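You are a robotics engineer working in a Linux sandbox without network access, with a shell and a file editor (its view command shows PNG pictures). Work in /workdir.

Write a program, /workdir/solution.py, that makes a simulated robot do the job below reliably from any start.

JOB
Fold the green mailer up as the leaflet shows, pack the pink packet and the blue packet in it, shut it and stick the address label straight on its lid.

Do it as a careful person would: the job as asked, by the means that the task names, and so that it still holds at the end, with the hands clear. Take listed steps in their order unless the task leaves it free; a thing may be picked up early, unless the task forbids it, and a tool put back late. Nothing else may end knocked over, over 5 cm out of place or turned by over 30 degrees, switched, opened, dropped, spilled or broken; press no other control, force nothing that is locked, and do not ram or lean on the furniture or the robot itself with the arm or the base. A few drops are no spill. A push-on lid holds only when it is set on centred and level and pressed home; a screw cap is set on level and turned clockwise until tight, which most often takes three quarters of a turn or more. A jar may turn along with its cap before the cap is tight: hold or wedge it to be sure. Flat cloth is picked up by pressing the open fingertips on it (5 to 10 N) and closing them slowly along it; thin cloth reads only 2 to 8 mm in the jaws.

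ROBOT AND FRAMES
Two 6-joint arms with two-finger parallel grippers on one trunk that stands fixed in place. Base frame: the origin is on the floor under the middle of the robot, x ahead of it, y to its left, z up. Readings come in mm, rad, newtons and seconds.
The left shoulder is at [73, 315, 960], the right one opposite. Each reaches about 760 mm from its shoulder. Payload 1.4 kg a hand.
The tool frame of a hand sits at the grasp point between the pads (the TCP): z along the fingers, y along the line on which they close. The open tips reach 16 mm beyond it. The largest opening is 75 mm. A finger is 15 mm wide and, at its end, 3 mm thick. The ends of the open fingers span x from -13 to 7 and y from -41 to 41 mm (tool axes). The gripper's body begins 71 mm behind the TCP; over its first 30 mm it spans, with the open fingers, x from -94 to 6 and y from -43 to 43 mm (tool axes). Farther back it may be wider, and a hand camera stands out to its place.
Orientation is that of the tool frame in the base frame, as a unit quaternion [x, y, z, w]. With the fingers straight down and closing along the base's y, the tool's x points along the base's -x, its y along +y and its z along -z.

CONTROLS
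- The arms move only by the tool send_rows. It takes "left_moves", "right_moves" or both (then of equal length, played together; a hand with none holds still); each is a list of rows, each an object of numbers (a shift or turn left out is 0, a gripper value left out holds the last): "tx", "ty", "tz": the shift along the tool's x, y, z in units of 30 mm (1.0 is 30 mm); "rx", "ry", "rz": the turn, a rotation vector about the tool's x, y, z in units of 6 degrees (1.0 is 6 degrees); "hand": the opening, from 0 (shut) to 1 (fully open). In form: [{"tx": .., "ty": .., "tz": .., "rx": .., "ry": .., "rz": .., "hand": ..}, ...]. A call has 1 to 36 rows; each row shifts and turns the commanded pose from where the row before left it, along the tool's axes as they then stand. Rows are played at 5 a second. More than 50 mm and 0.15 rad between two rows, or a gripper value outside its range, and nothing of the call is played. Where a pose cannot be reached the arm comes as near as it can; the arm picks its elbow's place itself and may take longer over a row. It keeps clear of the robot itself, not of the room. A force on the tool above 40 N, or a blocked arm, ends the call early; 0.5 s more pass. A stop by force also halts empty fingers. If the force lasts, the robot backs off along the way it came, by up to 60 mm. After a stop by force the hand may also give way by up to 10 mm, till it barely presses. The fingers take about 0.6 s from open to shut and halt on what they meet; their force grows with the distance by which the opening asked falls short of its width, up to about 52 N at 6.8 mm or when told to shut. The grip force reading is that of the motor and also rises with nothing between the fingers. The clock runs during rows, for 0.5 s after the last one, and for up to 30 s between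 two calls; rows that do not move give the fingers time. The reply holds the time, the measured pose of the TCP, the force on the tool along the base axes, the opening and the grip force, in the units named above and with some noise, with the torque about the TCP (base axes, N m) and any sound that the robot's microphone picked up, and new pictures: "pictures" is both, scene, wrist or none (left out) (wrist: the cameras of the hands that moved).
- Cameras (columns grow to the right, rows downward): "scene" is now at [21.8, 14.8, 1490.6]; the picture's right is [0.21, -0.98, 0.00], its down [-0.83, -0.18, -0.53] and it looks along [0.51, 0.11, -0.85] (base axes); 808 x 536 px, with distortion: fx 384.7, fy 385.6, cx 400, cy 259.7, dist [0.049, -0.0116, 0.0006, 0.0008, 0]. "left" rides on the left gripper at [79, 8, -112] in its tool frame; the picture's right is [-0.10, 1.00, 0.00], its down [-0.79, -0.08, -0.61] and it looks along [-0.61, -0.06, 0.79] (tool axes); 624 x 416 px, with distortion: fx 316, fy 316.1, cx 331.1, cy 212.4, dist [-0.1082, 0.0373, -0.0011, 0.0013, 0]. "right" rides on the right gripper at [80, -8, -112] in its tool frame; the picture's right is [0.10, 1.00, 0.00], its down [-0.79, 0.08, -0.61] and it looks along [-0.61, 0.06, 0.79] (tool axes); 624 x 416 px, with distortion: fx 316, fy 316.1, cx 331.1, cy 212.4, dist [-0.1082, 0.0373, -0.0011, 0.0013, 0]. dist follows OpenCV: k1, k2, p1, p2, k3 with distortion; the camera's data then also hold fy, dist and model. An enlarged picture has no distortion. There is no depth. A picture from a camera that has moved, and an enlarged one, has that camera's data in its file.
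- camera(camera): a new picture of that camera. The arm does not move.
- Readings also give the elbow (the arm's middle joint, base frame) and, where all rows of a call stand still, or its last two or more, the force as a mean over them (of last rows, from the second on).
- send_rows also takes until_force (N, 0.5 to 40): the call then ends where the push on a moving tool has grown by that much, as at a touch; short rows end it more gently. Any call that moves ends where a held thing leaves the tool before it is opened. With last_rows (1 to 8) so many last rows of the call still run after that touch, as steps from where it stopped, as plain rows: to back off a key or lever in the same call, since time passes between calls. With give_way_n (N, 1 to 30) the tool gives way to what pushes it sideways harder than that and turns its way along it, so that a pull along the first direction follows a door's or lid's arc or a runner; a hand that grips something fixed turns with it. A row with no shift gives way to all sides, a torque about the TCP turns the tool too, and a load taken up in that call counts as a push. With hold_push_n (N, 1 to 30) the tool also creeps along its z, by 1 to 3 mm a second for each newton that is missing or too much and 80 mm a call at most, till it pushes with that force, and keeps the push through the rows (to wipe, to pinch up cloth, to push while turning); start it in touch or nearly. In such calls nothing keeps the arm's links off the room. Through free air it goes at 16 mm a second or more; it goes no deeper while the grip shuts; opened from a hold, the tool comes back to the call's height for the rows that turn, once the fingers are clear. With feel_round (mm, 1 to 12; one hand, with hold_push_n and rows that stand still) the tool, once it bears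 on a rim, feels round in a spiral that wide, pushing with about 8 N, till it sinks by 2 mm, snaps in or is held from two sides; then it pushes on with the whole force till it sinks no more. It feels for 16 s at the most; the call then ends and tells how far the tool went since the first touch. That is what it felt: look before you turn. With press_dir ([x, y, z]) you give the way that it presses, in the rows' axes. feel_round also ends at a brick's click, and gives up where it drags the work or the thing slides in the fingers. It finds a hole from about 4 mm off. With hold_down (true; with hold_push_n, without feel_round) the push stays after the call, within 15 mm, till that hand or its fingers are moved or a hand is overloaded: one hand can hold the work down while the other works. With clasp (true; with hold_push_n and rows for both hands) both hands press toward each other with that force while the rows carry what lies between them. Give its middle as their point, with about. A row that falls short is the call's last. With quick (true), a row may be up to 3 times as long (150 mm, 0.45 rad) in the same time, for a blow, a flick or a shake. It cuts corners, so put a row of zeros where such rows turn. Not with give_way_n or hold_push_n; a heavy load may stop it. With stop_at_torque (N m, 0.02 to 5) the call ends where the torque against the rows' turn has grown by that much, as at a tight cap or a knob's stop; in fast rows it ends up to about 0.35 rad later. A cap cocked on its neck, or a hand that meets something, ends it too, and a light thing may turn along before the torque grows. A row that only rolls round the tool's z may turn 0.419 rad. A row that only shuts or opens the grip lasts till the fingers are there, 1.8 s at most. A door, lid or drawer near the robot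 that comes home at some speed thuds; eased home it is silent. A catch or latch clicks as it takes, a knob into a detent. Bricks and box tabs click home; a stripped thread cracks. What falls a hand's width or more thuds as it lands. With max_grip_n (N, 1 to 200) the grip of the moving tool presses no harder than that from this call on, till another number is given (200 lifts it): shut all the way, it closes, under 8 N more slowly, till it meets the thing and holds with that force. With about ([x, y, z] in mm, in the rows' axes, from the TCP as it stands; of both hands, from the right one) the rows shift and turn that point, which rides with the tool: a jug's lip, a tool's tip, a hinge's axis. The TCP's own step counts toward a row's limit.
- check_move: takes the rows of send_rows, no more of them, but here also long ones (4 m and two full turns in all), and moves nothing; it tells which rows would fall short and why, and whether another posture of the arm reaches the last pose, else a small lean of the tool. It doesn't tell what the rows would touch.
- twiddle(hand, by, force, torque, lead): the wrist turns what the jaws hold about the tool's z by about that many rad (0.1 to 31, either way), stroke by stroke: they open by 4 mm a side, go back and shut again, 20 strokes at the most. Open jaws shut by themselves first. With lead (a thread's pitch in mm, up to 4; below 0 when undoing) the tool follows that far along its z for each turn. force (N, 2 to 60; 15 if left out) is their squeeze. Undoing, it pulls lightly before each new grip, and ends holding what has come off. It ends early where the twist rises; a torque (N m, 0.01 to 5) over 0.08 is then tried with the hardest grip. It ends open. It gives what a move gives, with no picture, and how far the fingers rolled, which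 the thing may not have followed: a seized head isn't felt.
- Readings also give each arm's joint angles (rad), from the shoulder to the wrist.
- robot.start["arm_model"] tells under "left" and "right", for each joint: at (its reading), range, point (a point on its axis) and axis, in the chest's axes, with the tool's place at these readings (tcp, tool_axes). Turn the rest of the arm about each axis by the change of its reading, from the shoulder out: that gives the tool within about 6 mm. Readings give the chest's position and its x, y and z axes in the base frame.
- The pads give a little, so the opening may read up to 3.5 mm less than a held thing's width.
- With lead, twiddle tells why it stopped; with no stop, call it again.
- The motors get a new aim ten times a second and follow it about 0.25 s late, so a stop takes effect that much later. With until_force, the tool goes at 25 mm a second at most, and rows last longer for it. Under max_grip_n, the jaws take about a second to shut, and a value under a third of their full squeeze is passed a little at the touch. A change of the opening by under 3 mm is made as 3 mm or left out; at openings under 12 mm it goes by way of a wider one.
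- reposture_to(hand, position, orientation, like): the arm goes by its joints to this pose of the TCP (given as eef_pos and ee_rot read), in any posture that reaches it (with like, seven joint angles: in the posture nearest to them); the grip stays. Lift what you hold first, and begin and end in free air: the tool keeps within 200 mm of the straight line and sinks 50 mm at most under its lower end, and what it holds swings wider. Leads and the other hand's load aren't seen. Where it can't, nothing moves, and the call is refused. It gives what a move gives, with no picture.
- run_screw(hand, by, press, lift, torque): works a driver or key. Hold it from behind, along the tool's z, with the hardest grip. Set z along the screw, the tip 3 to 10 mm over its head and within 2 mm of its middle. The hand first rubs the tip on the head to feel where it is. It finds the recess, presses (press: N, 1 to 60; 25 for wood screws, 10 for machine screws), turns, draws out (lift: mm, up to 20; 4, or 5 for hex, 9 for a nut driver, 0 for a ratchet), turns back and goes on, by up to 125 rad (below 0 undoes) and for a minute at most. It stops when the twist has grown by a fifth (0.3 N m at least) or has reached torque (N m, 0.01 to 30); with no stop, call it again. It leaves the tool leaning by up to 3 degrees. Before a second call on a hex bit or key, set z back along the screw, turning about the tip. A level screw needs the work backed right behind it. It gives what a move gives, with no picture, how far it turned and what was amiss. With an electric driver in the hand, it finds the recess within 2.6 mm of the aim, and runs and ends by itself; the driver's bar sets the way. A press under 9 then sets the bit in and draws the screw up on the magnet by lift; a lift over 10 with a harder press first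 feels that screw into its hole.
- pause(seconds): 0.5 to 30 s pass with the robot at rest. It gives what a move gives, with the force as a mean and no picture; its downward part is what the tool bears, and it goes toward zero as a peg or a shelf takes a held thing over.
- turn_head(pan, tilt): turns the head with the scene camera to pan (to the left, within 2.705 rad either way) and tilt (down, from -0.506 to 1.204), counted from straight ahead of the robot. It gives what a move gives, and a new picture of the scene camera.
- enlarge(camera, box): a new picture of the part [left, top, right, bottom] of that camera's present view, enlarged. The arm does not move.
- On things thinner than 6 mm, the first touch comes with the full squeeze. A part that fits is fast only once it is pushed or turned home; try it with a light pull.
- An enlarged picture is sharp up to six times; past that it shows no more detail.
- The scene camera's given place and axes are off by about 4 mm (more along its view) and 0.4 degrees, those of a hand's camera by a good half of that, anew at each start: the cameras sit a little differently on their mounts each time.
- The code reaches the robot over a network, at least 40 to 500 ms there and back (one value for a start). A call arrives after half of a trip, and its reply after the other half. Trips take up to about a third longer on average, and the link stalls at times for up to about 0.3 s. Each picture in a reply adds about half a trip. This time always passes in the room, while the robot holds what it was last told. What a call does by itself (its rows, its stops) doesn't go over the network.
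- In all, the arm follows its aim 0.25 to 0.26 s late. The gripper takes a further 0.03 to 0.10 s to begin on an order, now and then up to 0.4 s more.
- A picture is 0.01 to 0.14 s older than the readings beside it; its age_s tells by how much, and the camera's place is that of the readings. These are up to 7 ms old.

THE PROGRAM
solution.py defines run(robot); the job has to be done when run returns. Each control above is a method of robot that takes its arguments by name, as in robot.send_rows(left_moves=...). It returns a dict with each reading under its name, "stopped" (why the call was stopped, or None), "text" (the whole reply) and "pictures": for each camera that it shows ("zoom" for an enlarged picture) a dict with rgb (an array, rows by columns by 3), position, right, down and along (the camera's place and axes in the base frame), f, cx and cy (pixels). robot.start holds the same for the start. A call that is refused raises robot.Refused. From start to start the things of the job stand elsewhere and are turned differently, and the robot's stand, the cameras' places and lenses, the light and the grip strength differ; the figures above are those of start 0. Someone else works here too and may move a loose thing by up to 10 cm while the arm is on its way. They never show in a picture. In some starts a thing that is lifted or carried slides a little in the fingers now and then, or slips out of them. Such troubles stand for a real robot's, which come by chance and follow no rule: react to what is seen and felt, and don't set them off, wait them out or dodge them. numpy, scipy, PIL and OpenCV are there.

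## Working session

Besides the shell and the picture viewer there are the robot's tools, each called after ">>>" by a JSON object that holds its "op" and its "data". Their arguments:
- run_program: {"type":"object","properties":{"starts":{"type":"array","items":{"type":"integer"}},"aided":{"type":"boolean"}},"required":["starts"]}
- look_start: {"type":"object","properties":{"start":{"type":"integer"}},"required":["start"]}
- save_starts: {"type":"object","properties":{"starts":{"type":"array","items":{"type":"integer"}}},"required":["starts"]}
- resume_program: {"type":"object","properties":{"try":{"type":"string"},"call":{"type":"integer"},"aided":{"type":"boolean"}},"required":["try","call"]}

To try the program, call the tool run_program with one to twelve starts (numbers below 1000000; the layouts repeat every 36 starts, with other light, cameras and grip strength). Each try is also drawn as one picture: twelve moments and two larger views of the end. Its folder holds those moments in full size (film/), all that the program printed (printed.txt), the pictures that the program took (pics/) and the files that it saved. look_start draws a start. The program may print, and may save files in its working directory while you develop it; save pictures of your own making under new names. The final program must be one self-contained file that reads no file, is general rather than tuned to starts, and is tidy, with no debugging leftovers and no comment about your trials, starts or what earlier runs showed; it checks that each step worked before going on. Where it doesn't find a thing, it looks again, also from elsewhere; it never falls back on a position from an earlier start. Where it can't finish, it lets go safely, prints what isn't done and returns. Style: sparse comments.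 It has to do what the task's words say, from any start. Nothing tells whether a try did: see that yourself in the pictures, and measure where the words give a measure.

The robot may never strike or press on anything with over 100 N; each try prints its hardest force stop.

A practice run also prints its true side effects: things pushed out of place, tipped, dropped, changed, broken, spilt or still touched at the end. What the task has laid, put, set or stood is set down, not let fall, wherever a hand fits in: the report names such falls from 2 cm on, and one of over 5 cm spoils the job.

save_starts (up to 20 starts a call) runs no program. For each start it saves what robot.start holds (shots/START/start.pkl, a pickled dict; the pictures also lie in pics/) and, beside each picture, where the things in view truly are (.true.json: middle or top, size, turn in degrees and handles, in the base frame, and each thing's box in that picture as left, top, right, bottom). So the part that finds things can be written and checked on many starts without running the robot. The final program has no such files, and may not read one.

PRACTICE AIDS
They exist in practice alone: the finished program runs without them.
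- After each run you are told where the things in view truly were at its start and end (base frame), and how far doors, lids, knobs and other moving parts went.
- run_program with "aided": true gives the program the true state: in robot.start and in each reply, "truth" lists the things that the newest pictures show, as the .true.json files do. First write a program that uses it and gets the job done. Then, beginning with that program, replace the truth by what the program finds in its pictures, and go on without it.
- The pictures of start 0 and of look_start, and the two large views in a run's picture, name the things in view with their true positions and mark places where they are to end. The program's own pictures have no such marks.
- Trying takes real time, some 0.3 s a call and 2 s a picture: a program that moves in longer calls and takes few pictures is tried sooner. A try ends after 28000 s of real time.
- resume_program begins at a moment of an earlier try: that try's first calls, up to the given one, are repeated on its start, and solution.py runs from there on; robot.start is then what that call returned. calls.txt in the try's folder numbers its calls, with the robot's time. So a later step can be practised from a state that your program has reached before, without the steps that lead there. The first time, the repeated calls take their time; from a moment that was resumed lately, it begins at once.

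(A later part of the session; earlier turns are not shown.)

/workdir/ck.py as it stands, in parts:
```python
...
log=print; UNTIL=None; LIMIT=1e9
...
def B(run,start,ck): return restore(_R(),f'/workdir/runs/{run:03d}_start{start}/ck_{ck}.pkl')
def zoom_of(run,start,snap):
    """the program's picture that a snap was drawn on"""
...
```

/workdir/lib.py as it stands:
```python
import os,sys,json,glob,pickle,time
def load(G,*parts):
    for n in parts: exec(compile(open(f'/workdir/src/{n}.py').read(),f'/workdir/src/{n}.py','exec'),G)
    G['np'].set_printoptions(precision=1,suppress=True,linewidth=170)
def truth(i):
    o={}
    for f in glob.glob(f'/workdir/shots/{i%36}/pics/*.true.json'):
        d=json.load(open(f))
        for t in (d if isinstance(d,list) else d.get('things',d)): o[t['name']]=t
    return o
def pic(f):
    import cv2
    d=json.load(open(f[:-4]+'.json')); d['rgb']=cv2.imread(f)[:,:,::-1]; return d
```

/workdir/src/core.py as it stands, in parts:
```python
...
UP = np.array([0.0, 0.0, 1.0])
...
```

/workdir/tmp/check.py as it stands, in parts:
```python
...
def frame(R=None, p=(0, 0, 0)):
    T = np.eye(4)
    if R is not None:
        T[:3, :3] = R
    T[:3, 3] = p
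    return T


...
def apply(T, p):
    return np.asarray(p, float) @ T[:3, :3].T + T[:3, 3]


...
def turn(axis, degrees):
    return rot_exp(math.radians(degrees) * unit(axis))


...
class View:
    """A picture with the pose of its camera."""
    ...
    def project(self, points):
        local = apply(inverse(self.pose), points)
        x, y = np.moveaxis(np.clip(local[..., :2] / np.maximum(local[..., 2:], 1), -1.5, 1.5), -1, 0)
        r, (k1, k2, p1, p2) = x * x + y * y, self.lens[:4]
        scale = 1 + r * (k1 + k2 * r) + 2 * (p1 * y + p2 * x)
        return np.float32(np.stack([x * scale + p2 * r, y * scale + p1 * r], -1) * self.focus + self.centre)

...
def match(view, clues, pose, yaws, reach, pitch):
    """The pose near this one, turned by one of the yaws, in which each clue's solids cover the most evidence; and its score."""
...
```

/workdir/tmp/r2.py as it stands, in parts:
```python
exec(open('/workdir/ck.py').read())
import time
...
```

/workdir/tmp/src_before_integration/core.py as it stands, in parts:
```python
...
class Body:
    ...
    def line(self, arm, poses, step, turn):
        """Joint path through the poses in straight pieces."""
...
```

```bash
cd /workdir && cat ck.py; ls runs/104_start1016/pics | tail -70 | tr '\n' ' '; cat runs/104_start1016/pics/$(ls runs/104_start1016/pics | grep json | tail -1) | head -c 1500; cat src/dev3.py | head -150
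```

```text
"""exec-able: B(run,start,ck) gives the worker of a checkpoint"""
import sys,os; sys.path.insert(0,'/workdir')
os.environ['OMP_NUM_THREADS']=os.environ['OPENBLAS_NUM_THREADS']='1'
from lib import load,truth,pic
load(globals(),*'core blank shape plan sight mover survey pack arrange fold lid label main dev3'.split())
log=print; UNTIL=None; LIMIT=1e9
class _R: start=None; Refused=Exception
def B(run,start,ck): return restore(_R(),f'/workdir/runs/{run:03d}_start{start}/ck_{ck}.pkl')
def zoom_of(run,start,snap):
    """the program's picture that a snap was drawn on"""
    import glob
    d=f'/workdir/runs/{run:03d}_start{start}'; s=cv2.imread(glob.glob(f'{d}/s{snap:03d}_*')[0]); best=None
    from PIL import Image
    for f in sorted(glob.glob(d+'/pics/*.png')):
        if Image.open(f).size==s.shape[1::-1]:
            e=np.abs(cv2.GaussianBlur(cv2.imread(f),(0,0),.7)[::3,::3].astype(int)-s[::3,::3]).mean()
            if best is None or e<best[0]: best=e,f
    return pic(best[1])
def overlay(v,place,angles,k=1):
    im=cv2.resize(np.nan_to_num(v.rgb)[:,:,::-1].astype(np.uint8),None,fx=k,fy=k); P,N,_=contour(v.eye,place,angles); o,px=v.edges(P,N,7)
    for p,ok in zip(v.project(P),np.abs(o)<4.3*px): cv2.circle(im,tuple(int(round((c+.5)*k-.5)) for c in p),1,(255,255,0) if ok else (0,0,255),-1)
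    q=v.project(P)*k; a,b=np.maximum(q.min(0)-25,0).astype(int),(q.max(0)+25).astype(int); return im[a[1]:b[1],a[0]:b[0]]
def side_by_side(*ims):
    h=max(i.shape[0] for i in ims); cv2.imwrite('/workdir/tmp/a.png',np.hstack([np.pad(i,((0,h-i.shape[0]),(0,4),(0,0))) for i in ims]))
def hand_pic(b,arm,run,start,snap):
    """a hand's picture as a View; sets the arm's joints from it"""
    p=zoom_of(run,start,snap); s=pickle.load(open(f'/workdir/shots/{start%36}/start.pkl','rb')); n=arm.name
    cam=inverse(frame(Rotation.from_quat(s[n+'_ee_rot']).as_matrix(),s[n+'_eef_pos']))@View(s['pictures'][n],np.eye(4)).pose
    arm.read=View(p,np.eye(4)).pose@inverse(cam); arm.q=arm.aim=arm.joints_for(arm.read); arm.lead=np.zeros(6)
    return View(p,arm.pose@arm.mount@inverse(arm.read))
694_zoom.json 694_zoom.png 695_zoom.json 695_zoom.png 696_zoom.json 696_zoom.png 697_zoom.json 697_zoom.png 701_left.json 701_left.png 721_zoom.json 721_zoom.png 722_zoom.json 722_zoom.png 723_zoom.json 723_zoom.png 725_zoom.json 725_zoom.png 734_zoom.json 734_zoom.png 750_zoom.json 750_zoom.png 752_zoom.json 752_zoom.png 760_zoom.json 760_zoom.png 775_zoom.json 775_zoom.png 778_zoom.json 778_zoom.png 787_zoom.json 787_zoom.png 802_zoom.json 802_zoom.png 804_zoom.json 804_zoom.png 813_zoom.json 813_zoom.png 826_zoom.json 826_zoom.png 828_zoom.json 828_zoom.png 837_zoom.json 837_zoom.png 849_zoom.json 849_zoom.png 851_zoom.json 851_zoom.png 855_zoom.json 855_zoom.png 891_zoom.json 891_zoom.png 892_zoom.json 892_zoom.png 895_zoom.json 895_zoom.png 905_zoom.json 905_zoom.png 906_zoom.json 906_zoom.png 927_zoom.json 927_zoom.png 928_zoom.json 928_zoom.png 936_zoom.json 936_zoom.png 937_zoom.json 937_zoom.png 938_scene.json 938_scene.png {"position": [-119.1, 54.7, 1579.9], "right": [0.5987, 0.801, 0.0],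 "down": [0.0008, -0.0006, -1.0], "along": [-0.801, 0.5987, -0.001], "f": 308.4, "cx": 400.0, "cy": 259.7, "fy": 309.1, "dist": [0.049, -0.0116, 0.0006, 0.0008, 0], "model": "radial", "age_s": 0.024}import os, pickle, sys, io, zlib, time, glob, traceback
np.set_printoptions(precision=1, suppress=True, linewidth=190)
QUIET=0; STEPSNAP=0; LOG=None; DRY=False; T0=time.time(); NSNAP=[0]; TRUTH={}
def log(*a):
    global LOG
    LOG = LOG or open('log.txt', 'w'); _print(*a, file=LOG, flush=True)
_print=print
NAMES={'front wall':'front','back wall':'back','lid':'lid','tuck flap':'tuck'}
for _w,_s in(('right',1),('left',-1)):
    for _a,_b in(('front ear',)*2,('back ear',)*2,('lid wing','wing'),('outer wall','outer'),('wall top','top'),('inner wall','inner')): NAMES[f'{_w} {_a}']=(_b,_s)
def short(k): return k if isinstance(k,str) else 'LR'[k[1]>0]+''.join(w[0] for w in k[0].split())
def true_angles(): return {v:TRUTH['green mailer '+k]['now'] for k,v in NAMES.items() if 'green mailer '+k in TRUTH}
def where(n):
    t=TRUTH.get(n); return f"{[round(c) for c in t['centre']]} {t['yaw']:.0f}"+(f" tilt {t['tilt']}" if t.get('tilt') else '') if t else '-'
def mine(T): return f"{[round(c) for c in T[:3,3]]} {heading(T):.0f}"
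def told(est=None):
    o=[]
    for k,v in sorted(true_angles().items(),key=lambda kv:short(kv[0])):
        off=est is not None and abs(est[k]-v)>3.5
        if off or abs(v)>1.5 and abs(v-90)>3: o.append(('%s=%.1f' if k[0]=='wing' else '%s=%.0f')%(short(k),v)+('(%.0f)'%est[k] if off else ''))
    return ' '.join(o)
def save(tag,rgb,pts=()):
    im=np.nan_to_num(rgb)[:,:,::-1].astype(np.uint8).copy()
    for p in pts: cv2.circle(im,tuple(int(round(k)) for k in p),1,(0,0,255))
    cv2.imwrite(f's{NSNAP[0]:03d}_{tag}.jpg',im); NSNAP[0]+=1; return 's%03d'%(NSNAP[0]-1)
def snap(b,tag,cam='scene'):
    if QUIET and tag not in('failed','done'): return
    if cam=='scene':
        x,y=b.wide.project(apply(b.place,[0,20,50])); r=b.robot.enlarge(camera=cam,box=[int(x-150),int(y-110),int(x+150),int(y+90)]); cam='zoom'
    else: r=b.robot.camera(camera=cam)
    log('*',save(tag,r['pictures'][cam]['rgb']),tag,where('green mailer'),told(),'open',[a.opening for a in b.arms]); return r
def trace(b,arm,t,miss,extra): log('    ',arm.name[0],'miss',miss,'F',t.axes@t.force,'extra',extra[:t.free],'read',-t.axes@arm.force); STEPSNAP and b.snap('g',arm.name)
def worst(make,settings,room):
    w={}
    for i,st in enumerate(make(*settings)):
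        for k,v in margins(st,room).items():
            if v<float(os.environ.get("SHOW",6)) and v<w.get(k,(99,))[0]: w[k]=(round(v),i)
    return w
def planned(b,what,make,s):
    if not len(s): return
    w=worst(make,s,b.room); log('  plan',what,np.array(s).round().astype(int).tolist(),w); b.drawn(what,make(*s))
    for a in b.arms:
        m,i=w.get(a.name+' joints',(9,0))
        if m<0: log('    joints',a.name,np.round(a.solve(make(*s)[i].hands[a].pose),2).tolist())
class Until(BaseException): pass
def noted(b,what,*a):
    if what=='route':
        if a[1]>12:
            arm,c,way,nodes,spare,lack=a; Q=[q for i,j in zip(way,way[1:]) for q in np.linspace(nodes[i],nodes[j],20)]; k=int(np.argmax([lack(q) for q in Q]))
            log('  route',arm.name,'%.0f'%c,[int(i) for i in way],'at %.2f'%(k/20),'hands,trunk,table,room,fingers,card',spare(Q[k]).round(),'ends',spare(Q[0]).round().clip(None,99),spare(Q[-1]).round().clip(None,99),[f.name for f in traceback.extract_stack()][-6:-3])
    elif what=='rest':
        d=gap(a[0].read,a[0].links(a[0].aim)[0])
        if d[0]>8 or d[1]>0.03: log('  REST OFF',a[0].name,'%.0f %.1f'%(d[0],np.degrees(d[1])))
    elif what in('find','hover'):
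        n,v,T,sc=a; k=n.split()[0]; log(' ',what,save(what,v.rgb,v.project(apply(T,Shape(SOLIDS[k],pitch=8).points))),n,mine(T),'%.2f'%sc,'true',where('address label' if k=='label' else k+' packet'))
    elif what in('look','glance'):
        v,F=a; log(' ',what,save(what,v.rgb,v.project(contour(v.eye,F.place,F.angles)[0])),F.agreed,F.missed,mine(F.place),'true',where('green mailer'),told(F.angles))
    elif what=='sighting':
        v,F=a; d=gap(F.place,b.place); log('     sight',save(what,v.rgb,v.project(contour(v.eye,F.place,F.angles)[0])),F.agreed,F.missed,'%.1f %.1f'%(d[0],np.degrees(d[1])))
    elif what=='adjusted': r=a[0][len(b.errors):].reshape(-1,6); log('  adjusted max %.1f'%np.abs(b.errors).max(),'rms',np.sqrt((r**2).mean(1)))
    elif what=='course': log('  course',[(round(c),[bearings(p).round().astype(int).tolist() for p in ps]) for c,_,ps in sorted(a[0],key=lambda f:f[0])][:1])
    elif what=='failed': log('FAILED',a[0],'' if isinstance(a[0],Failed) else 'CRASH '+traceback.format_exc()[-900:]); b.snap('failed')
    elif what=='step':
        b.nstep=getattr(b,'nstep',-1)+1; checkpoint(b,a[0])
        if UNTIL and UNTIL in a[0]: raise Until
    else: log(' ',what,*[np.round(x) if not isinstance(x,str) else x for x in a])
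Mover.snap=snap; Mover.trace=trace; Mover.planned=planned; Mover.noted=noted; Mover.drawn=lambda *a:None
_take=Body.take
def take(self,reply):
    odd=[l for l in reply['text'].split('\n') if not l.startswith(('t:','left_','right_','chest','head pan','taken','stops so far')) and not('joints allow' in l and '[0.0, 0.0]' not in l and '[0.0, -0.0]' not in l) and 'times;' not in l]
    if odd and reply.get('t'): log('!!',reply.get('t'),' | '.join(odd)[:300])
    r=_take(self,reply)
    if reply.get('t') and max(np.linalg.norm(a.force) for a in self.arms)>27: log('FF',reply['t'],*['%.0f %s'%(np.linalg.norm(a.force),a.force.round()) for a in self.arms],[f.name for f in traceback.extract_stack() if f.name not in('take','play','glide','<module>','run','work')][-2:])
    return r
Body.take=take
class Counted:
    def __init__(self,robot,n=0): self._r,self._n=robot,n; self.start,self.Refused=robot.start,robot.Refused
    def __getattr__(self,name):
        f=getattr(self._r,name)
        def call(**k):
            if os.path.exists('/workdir/tmp/STOP') or time.time()-T0>LIMIT: raise Until
            self._n+=1; r=f(**k)
            if r.get('pictures') and r.get('truth'): TRUTH.clear(); TRUTH.update({t['name']:t for t in r['truth']})
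            return r
        return call
class _P(pickle.Pickler):
    def persistent_id(self,o):
        if isinstance(o,Counted): return 'robot'
        if isinstance(o,type) and globals().get(o.__name__) is o and o.__module__ in(Body.__module__,Touch.__module__): return o.__name__
def checkpoint(b,name):
    f=io.BytesIO(); keep=b.reply,b.wide.rgb; b.reply={k:v for k,v in b.reply.items() if k!='pictures'}; b.seen=None; b.wide.rgb=np.zeros(b.wide.rgb.shape,bool)
    _P(f).dump(b); b.reply,b.wide.rgb=keep
    pickle.dump((b.robot._n,zlib.compress(f.getvalue())),open(f'ck_{b.nstep}.pkl','wb'))
    log('==',b.nstep,name,'| call',b.robot._n,'t',b.reply.get('t'),'real %.0f cpu %.0f'%(time.time()-T0,time.process_time()))
def restore(robot,path):
    n,blob=pickle.load(open(path,'rb')); robot=Counted(robot,n)
    class U(pickle.Unpickler):
        def persistent_load(self,k): return robot if k=='robot' else globals()[k]
    b=U(io.BytesIO(zlib.decompress(blob))).load(); b.nstep-=1; b.tries=Counter(); b.cramped=Counter(); b.furnish(); return b
def fix(b): pass
def run(robot):
    globals().update(print=lambda *a:None,T0=time.time())
    try:
        if RESUME:
            S=os.getcwd().split('start')[1]; r,k=RESUME.get(S) or RESUME['']; b=restore(robot,glob.glob(f'/workdir/runs/{r:03d}_start{S}/ck_{k}.pkl')[0]); fix(b)
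        else: b=Worker(Counted(robot))
        b.work(); log('DONE t',b.reply.get('t'),'real %.0f cpu %.0f'%(time.time()-T0,time.process_time())); b.snap('done'); log(*[n+' '+where(n) for n in('address label','pink packet','blue packet')])
    except Until: log('UNTIL')
    except Failed as e: log('GAVE UP',e)
    except Exception: log('CRASH',traceback.format_exc()[-1500:])
    if not DRY: robot.turn_head(pan=2.5,tilt=0)
```

```bash
cd /workdir && cat > tmp/pkm.py <<'E'
import sys,re,glob
exec(open('/workdir/ck.py').read())
run,start=int(sys.argv[1]),int(sys.argv[2])
L=open(f'runs/{run:03d}_start{start}/log.txt').read().split('\n')
i=[k for k,l in enumerate(L) if 'crease the right wing' in l][0]-1
ims=[]
for l in L[i:]:
    m=re.match(r'  (look|glance) s(\d+) \d+ \d+ \[(-?\d+), (-?\d+), (\d+)\] (-?\d+)',l)
    if 'home' in l: break
    if not m: continue
    v=View(zoom_of(run,start,int(m[2])),B(run,start,3).sight)
    place=frame(turn(UP,int(m[6])),[int(m[3]),int(m[4]),740])
    U,V=np.meshgrid(np.arange(-100,100,.5),np.arange(80,-110,-.5))
    P=v.project(apply(place,np.stack([U,V,0*U+21],-1).reshape(-1,3))).reshape(*U.shape,2).astype(np.float32)
    im=cv2.remap(np.nan_to_num(v.rgb)[:,:,::-1].astype(np.uint8),P[...,0],P[...,1],1)
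    cv2.line(im,(0,160),(400,160),(255,255,255)); cv2.line(im,(200,0),(200,380),(255,255,255))
    cv2.putText(im,m[1]+m[2],(5,20),0,.7,(0,0,255),2); ims.append(im)
ims+= [0*ims[0]]*(-len(ims)%5)
cv2.imwrite('tmp/a.png',np.vstack([np.hstack(ims[k:k+5]) for k in range(0,len(ims),5)]))
E
python3 tmp/pkm.py 104 1016
```

```text
(no output)
```

View /workdir/tmp/a.png

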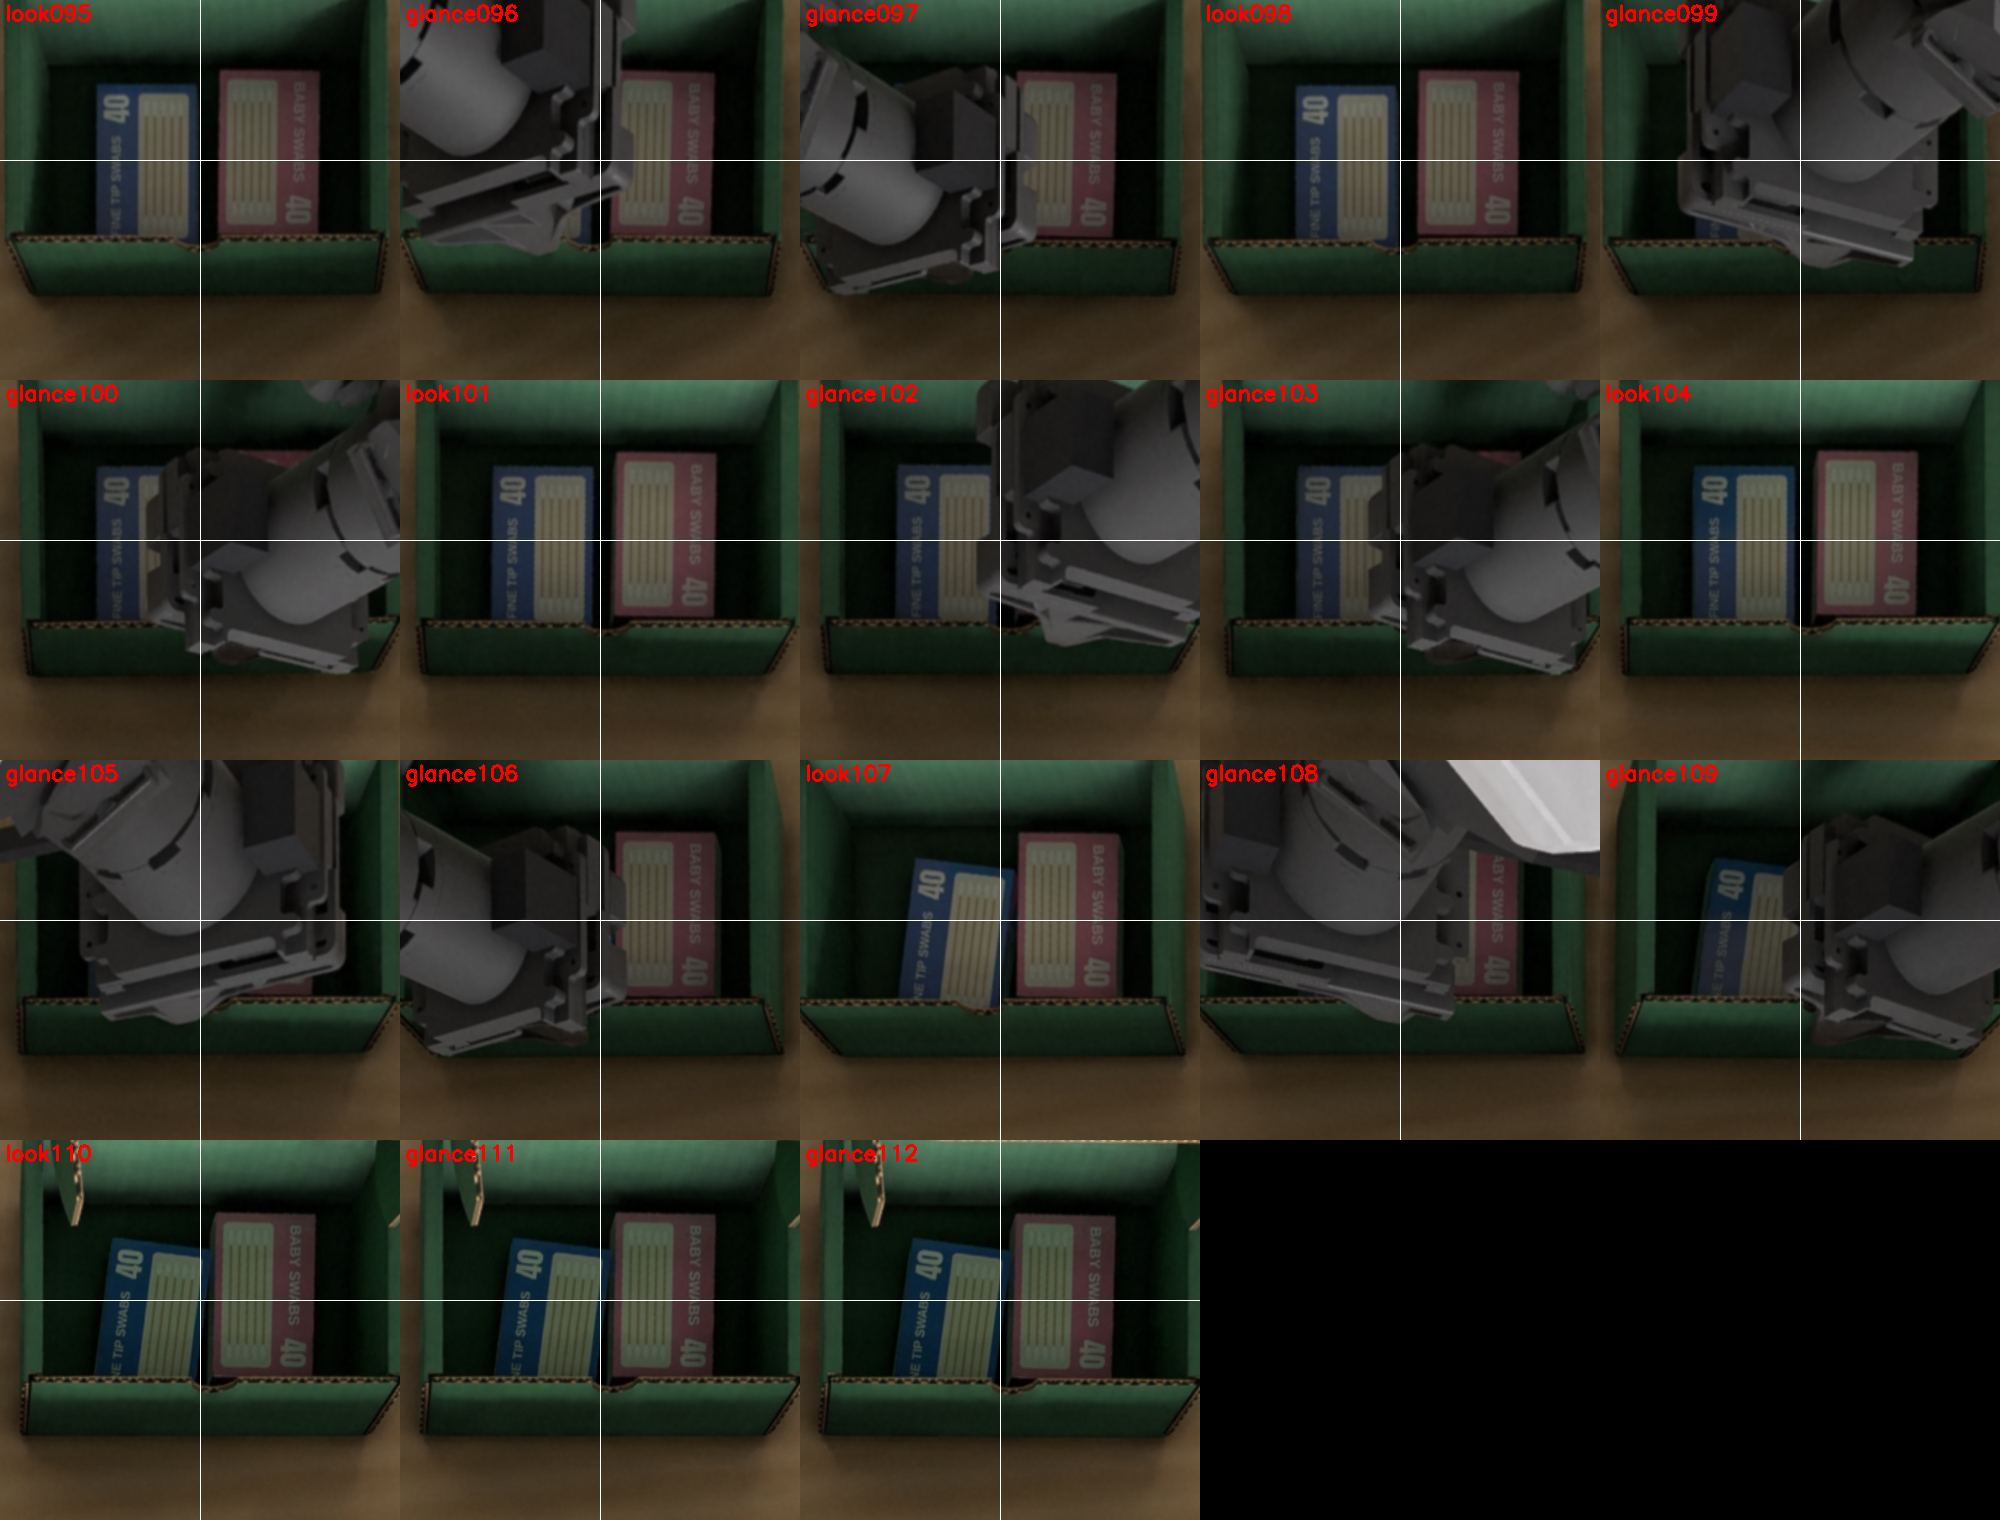

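```bash
cd /workdir && grep -n "press the lid" -A3 runs/*/log.txt | cut -c1-200 | head -30; grep -n "PIN\b\|def leaning\|def posed\|def miss\|front_grip" -A0 src/*.py | grep -v "^src/\(e\|x\|dev\)" | cut -c1-220; grep -n "def leaning\|def posed\|def miss" -A5 src/{core,plan,fold,shape,blank}.py | cut -c1-200; cat src/label.py
```

```text
runs/059_start25/log.txt:94:plan press the lid [ 19.   -9.  -17.9] {}
runs/059_start25/log.txt-95-    r miss [-17.5   1.2   5. ] F [ 4.4 -2.3  0. ] extra [-2.7] read [ 2.   2.8 -0.6]
runs/059_start25/log.txt-96-    r miss [-10.4   7.5   6.4] F [ 4.4 -2.3  0. ] extra [-4.2] read [-2.1 -1.3 -0.6]
runs/059_start25/log.txt-97-    r miss [ 2.  15.2  6.7] F [ 4.4 -2.3  0. ] extra [-3.9] read [-2.7 -4.7 -0.3]
--
runs/087_start12/log.txt:60:== 21 press the lid shut | call 703 t 1594.3 real 242 cpu 2
runs/087_start12/log.txt:61:  plan press the lid [1, 35, 0, 90] {}
runs/087_start12/log.txt-62-* s031 pressed [275, -238, 741] -82 Lw=103 Rw=103 open [0.0, 0.0]
runs/087_start12/log.txt-63-  home [2. 7. 1.] [ 0. -1. 15.]
runs/087_start12/log.txt-64-  look s032 230 28 [278, -237, 740] -82 true [275, -237, 741] -82 Rw=103(90)
--
runs/090_start28/log.txt:396:== 23 press the lid shut | call 754 t 1505.4 real 3288 cpu 105
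runs/090_start28/log.txt:397:  plan press the lid [1, 35, 0, 90] {}
runs/090_start28/log.txt-398-* s150 pressed [363, -196, 741] -80 Lw=103 Rw=94 open [0.0, 0.0]
runs/090_start28/log.txt-399-  home [11.  3.  3.] [ 0. -1. 15.]
runs/090_start28/log.txt-400-  look s151 260 33 [368, -198, 740] -81 true [363, -195, 741] -81 Rw=94(90)
--
runs/090_start31/log.txt:420:== 23 press the lid shut | call 780 t 1469.6 real 3343 cpu 73
runs/090_start31/log.txt:421:  plan press the lid [1, 35, 0, 90] {}
runs/090_start31/log.txt-422-* s152 pressed [337, -216, 741] -86 Lw=103 Ri=86 Rt=94 open [0.0, 0.0]
runs/090_start31/log.txt-423-  home [7. 7. 4.] [-1. -1. 15.]
runs/090_start31/log.txt-424-  look s153 204 58 [333, -223, 740] -86 true [337, -215, 741] -86 Ri=86(90) Rt=94(90)
--
runs/090_start34/log.txt:428:== 23 press the lid shut | call 775 t 1539.2 real 3541 cpu 89
runs/090_start34/log.txt:429:  plan press the lid [1, 35, 0, 90] {}
runs/090_start34/log.txt-430-* s148 pressed [353, -36, 741] -77 Lw=103 Ri=86 Rt=93 open [0.0, 0.0]
runs/090_start34/log.txt-431-  home [7. 6. 2.] [-1. -2. 15.]
runs/090_start34/log.txt-432-  look s149 230 34 [355, -39, 740] -77 true [353, -35, 741] -77 Ri=86(90) Rt=93
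--
runs/091_start45/log.txt:431:== 25 press the lid shut | call 830 t 1610.9 real 2978 cpu 163
src/arrange.py:167:    def front_grip(self, place, angles, u, slant, side=1):
--
src/arrange.py:185:        return [self.stage({self.hand(side): self.front_grip(place, {}, u, slant, side)}, place=place) for place in places]
--
src/core.py:198:    def miss(self, at=TIP):
--
src/fold.py:13:PIN = [(20, -10, 45), (35, 15, 55), (0, -40, 30), (90, -20, 130)]
--
src/fold.py:88:        settings = self.prepare("raise the front wall", stages, [(35, 20, 55), (0, -15, 15), (25, 0, 45), (-30, -45, -25)] + PIN[1:])
--
src/fold.py:114:            pinch = self.front_grip(self.place, angles, u, slant)._replace(force=force, axes=axes, free=1)
--
src/fold.py:127:            pinch = self.front_grip(place, angles, u, slant)._replace(force=counter, axes=place[:3, [1, 0, 2]].T, free=1)
--
src/fold.py:221:        others = [(*lean, *(liked for liked, _, _ in PIN)) for lean in ((50, 0, -80, 0), (65, 0, 20, 0))]
src/fold.py:222:        lean, pin = np.split(np.array(self.prepare("fold an ear", stages, leans + PIN, others)), 2)
--
src/fold.py:243:            grip = self.front_grip(place, {"front": wall}, u, slant, side)
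--
src/fold.py:306:        settings = self.prepare("roll a side wall", stages, SQUEEZE + PIN)
--
src/fold.py:323:        v, back, *pin = self.prepare("take a side wall", partial(self.locking, side), SQUEEZE + PIN)
--
src/label.py:2:LAYING = [(24, 23, 50), *PIN[1:]]
--
src/label.py:105:        lean = self.prepare("rub the label down", lambda *s: [self.stage({self.left: self.rubbing(*at, *s)}) for at in dabs[::2]], PIN[1:])
--
src/lid.py:35:            return {self.hand(side): self.front_grip(self.place, {}, *grip, side)._replace(force=-6 * UP)}
--
src/lid.py:207:        settings = self.plan("press the lid", lambda *s: [self.stage(pressing(*s))], PIN[1:], ways=[(1,), (-1,)])
--
src/plan.py:16:def leaning(right, back, spin, side=1):
--
src/plan.py:22:def posed(R, point, at=TIP):
src/core.py:198:    def miss(self, at=TIP):
src/core.py-199-        return apply(self.goal, at) - apply(self.pose, at)
src/core.py-200-
src/core.py-201-    def slack(self, q):
src/core.py-202-        """Distance (rad) to the nearest joint limit."""
src/core.py-203-        return min((q - Q_LOW).min(), (Q_HIGH - q).min())
--
src/plan.py:16:def leaning(right, back, spin, side=1):
src/plan.py-17-    """Fingers down in the mailer's axes, the wrist leaning right and back, the camera spun from the front to the right."""
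src/plan.py-18-    down = np.array([[0.0, -1, 0], [-1, 0, 0], [0, 0, -1]])
src/plan.py-19-    return rot_y(math.radians(side * right)) @ rot_x(-math.radians(back)) @ rot_z(math.radians(side * spin)) @ down
src/plan.py-20-
src/plan.py-21-
src/plan.py:22:def posed(R, point, at=TIP):
src/plan.py-23-    return frame(R, np.asarray(point, float) - R @ at)
src/plan.py-24-
src/plan.py-25-
src/plan.py-26-def backed(touch, shift, **changes):
src/plan.py-27-    return touch._replace(**{"pose": shifted(touch.pose, shift), "force": NONE, "free": 0, **changes})
LABEL_SPOT = np.array([18.0, 1.5, 64.0])
LAYING = [(24, 23, 50), *PIN[1:]]


def label_grip(label, dip, camera, slant, droop=0.0):
    """Fingers on the label's near corner, bending it up by `dip`; the rest of it slopes by `droop`."""
    near = tipped([0, 46, 0], [-1, 0, 0], droop) @ tipped([0, -15, 0], [-1, 0, 0], dip - droop)
    return Touch(label @ near @ shifted(gripping(-33 * camera, -32, 90 - camera * slant, camera), -CARD / 2 * UP))


class Labeller(Closer):
    label_hold = None
    label_laid = label_rubbed = False

    def rubbing(self, u, v, *lean):
        return Touch(self.place @ posed(leaning(*lean, -1), LABEL_SPOT + [u, v, 2]), force=-7 * UP, near=25)

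    def laying(self, camera, slant, dip, *pin):
        laid = label_grip(self.place @ frame(None, LABEL_SPOT), dip, camera, slant)._replace(on=("lid", "tuck", "front"))
        return [self.stage({self.right: backed(laid, d, opening=12), self.left: self.rubbing(0, 5, *pin)})
                for d in (NONE, -35 * self.place[:3, 1] + 15 * UP)] + [self.stage({self.right: backed(laid, 90 * UP)})]

    def take_label(self):
        """Pinch the label's free corner, roll it off its backing and lift it."""
        right, label = self.right, self.find("label")

        def peeling(roll, lift, camera, slant, dip):
            move = label @ shifted(tipped([-camera * 17, 0, 0], [0, camera, 0], roll), [camera * lift / 5.4, 0, lift]) @ inverse(label)
            return {right: carried(label_grip(label, dip, camera, slant), move)}

        def stages(camera, slant, dip, *lay):
            around = label_grip(label, dip, camera, slant)._replace(opening=18 + dip)
            hands = {right: around}, {right: backed(around, -25 * label[:3, 1])}, peeling(16, 55, camera, slant, dip)
            return [*map(self.stage, hands), *self.laying(camera, slant, *lay)]

        def still_there():
            points = apply(label, Chart((-44, -40), (45, 85), 4, 0).points)
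            if wooden(self.view_round(points.reshape(-1, 3)).sample(points), self.wood).mean() > 0.025:
                raise Failed("the label was moved")

        self.furnish("label")
        camera, slant, dip, *_ = self.prepare("stick the label on", stages, [(30, -30, 55), (8, 6, 50), *LAYING], ways=[(-1,), (1,)])
        self.furnish()
        taken = label_grip(label, dip, camera, slant)
        self.approach(right, backed(taken, NONE, opening=14 + dip), -25 * label[:3, 1], still_there)
        self.snap("around", "right")
        for roll, pull in ((16, 3), (22, 6), (30, 9)):
            rolled, lifted = (peeling(roll, lift, camera, slant, dip) for lift in (0, 16))
            self.glide({right: taken}, rolled, {right: lifted[right]._replace(force=pull * UP)}, lifted, rows=5, max_grip_n=200)
            self.settle(right, tries=2)
            self.snap("peeled", "right")
            self.noted("peel", right.miss(), right.force)
            if right.miss()[2] < 8:
                break
        else:
            self.glide({right: taken})
            self.leave(right, -40 * label[:3, 1], 14 + dip)
            raise Failed("the label does not come off the feeder")
        self.label_hold = camera, slant
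        with suppress(Failed):
            self.glide(peeling(roll, 55, camera, slant, dip), step=6)
            self.glide({right: label_grip(shifted(label, 90 * UP), dip, camera, slant, dip)})

    def lay_label(self):
        """Set the label's far edge on the lid, lower the rest, and hold it down while the fingers come away."""
        left, right = self.arms
        dip, *pin = self.plan("lay the label", partial(self.laying, *self.label_hold), LAYING)

        def over(height, droop=dip):
            return {right: label_grip(self.place @ frame(None, LABEL_SPOT + height * UP), dip, *self.label_hold, droop)}

        self.travel(right, over(60)[right], 60)
        if self.label_at(self.loose["label"]) is not None:
            self.label_hold = None
            raise Failed("the label stayed on the feeder")
        self.glance()
        self.glide(over(20))
        self.settle(right)
        self.snap("over")
        self.glide(*[over(0, droop) for droop in np.linspace(dip, 1, 7)], step=3)
        self.settle(right)
        self.snap("laid")
        self.press({left: self.rubbing(0, 5, *pin)})
        self.label_laid = True
        del self.loose["label"]
        self.leave(right, -35 * self.place[:3, 1] + 15 * UP, 12)
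        self.snap("freed")
        self.rest(right)
        self.leave(left, 30 * UP)

    def label_at(self, guess):
        view, clues = self.view_round(guess[None, :3, 3], 100), label_clues(self.wood)[:1]
        pose, score = match(view, clues, guess, np.arange(-20, 20, 0.5), 24, 1.5)
        self.noted("find", "label at", view, pose, score)
        return pose if score > 0.5 else None

    def rub_label(self):
        spot = self.place @ frame(None, LABEL_SPOT)
        label = self.label_at(spot)
        if label is None:
            self.label_hold = self.label_laid = None
            raise Failed("the label is not on the lid")
        off = inverse(spot) @ label
        dabs = apply(off, [(u, v, 0) for u in (-33, 0, 33) for v in (-31, 0, 31)])[:, :2]
        lean = self.prepare("rub the label down", lambda *s: [self.stage({self.left: self.rubbing(*at, *s)}) for at in dabs[::2]], PIN[1:])
        touches = [self.rubbing(*dab, *lean) for dab in dabs]
        self.travel(self.left, backed(touches[0], 30 * UP))
        strokes = [(backed(dab, 10 * UP), backed(dab, NONE), dab, dab, backed(dab, 10 * UP)) for dab in touches]
        self.glide(*[{self.left: touch} for stroke in strokes for touch in stroke], rows=2)
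        self.label_rubbed = True
        self.noted("label", off[:3, 3], heading(off))
        if abs(heading(off)) > 5:
            print(f"The label is {abs(heading(off)):.0f} degrees askew.")
```

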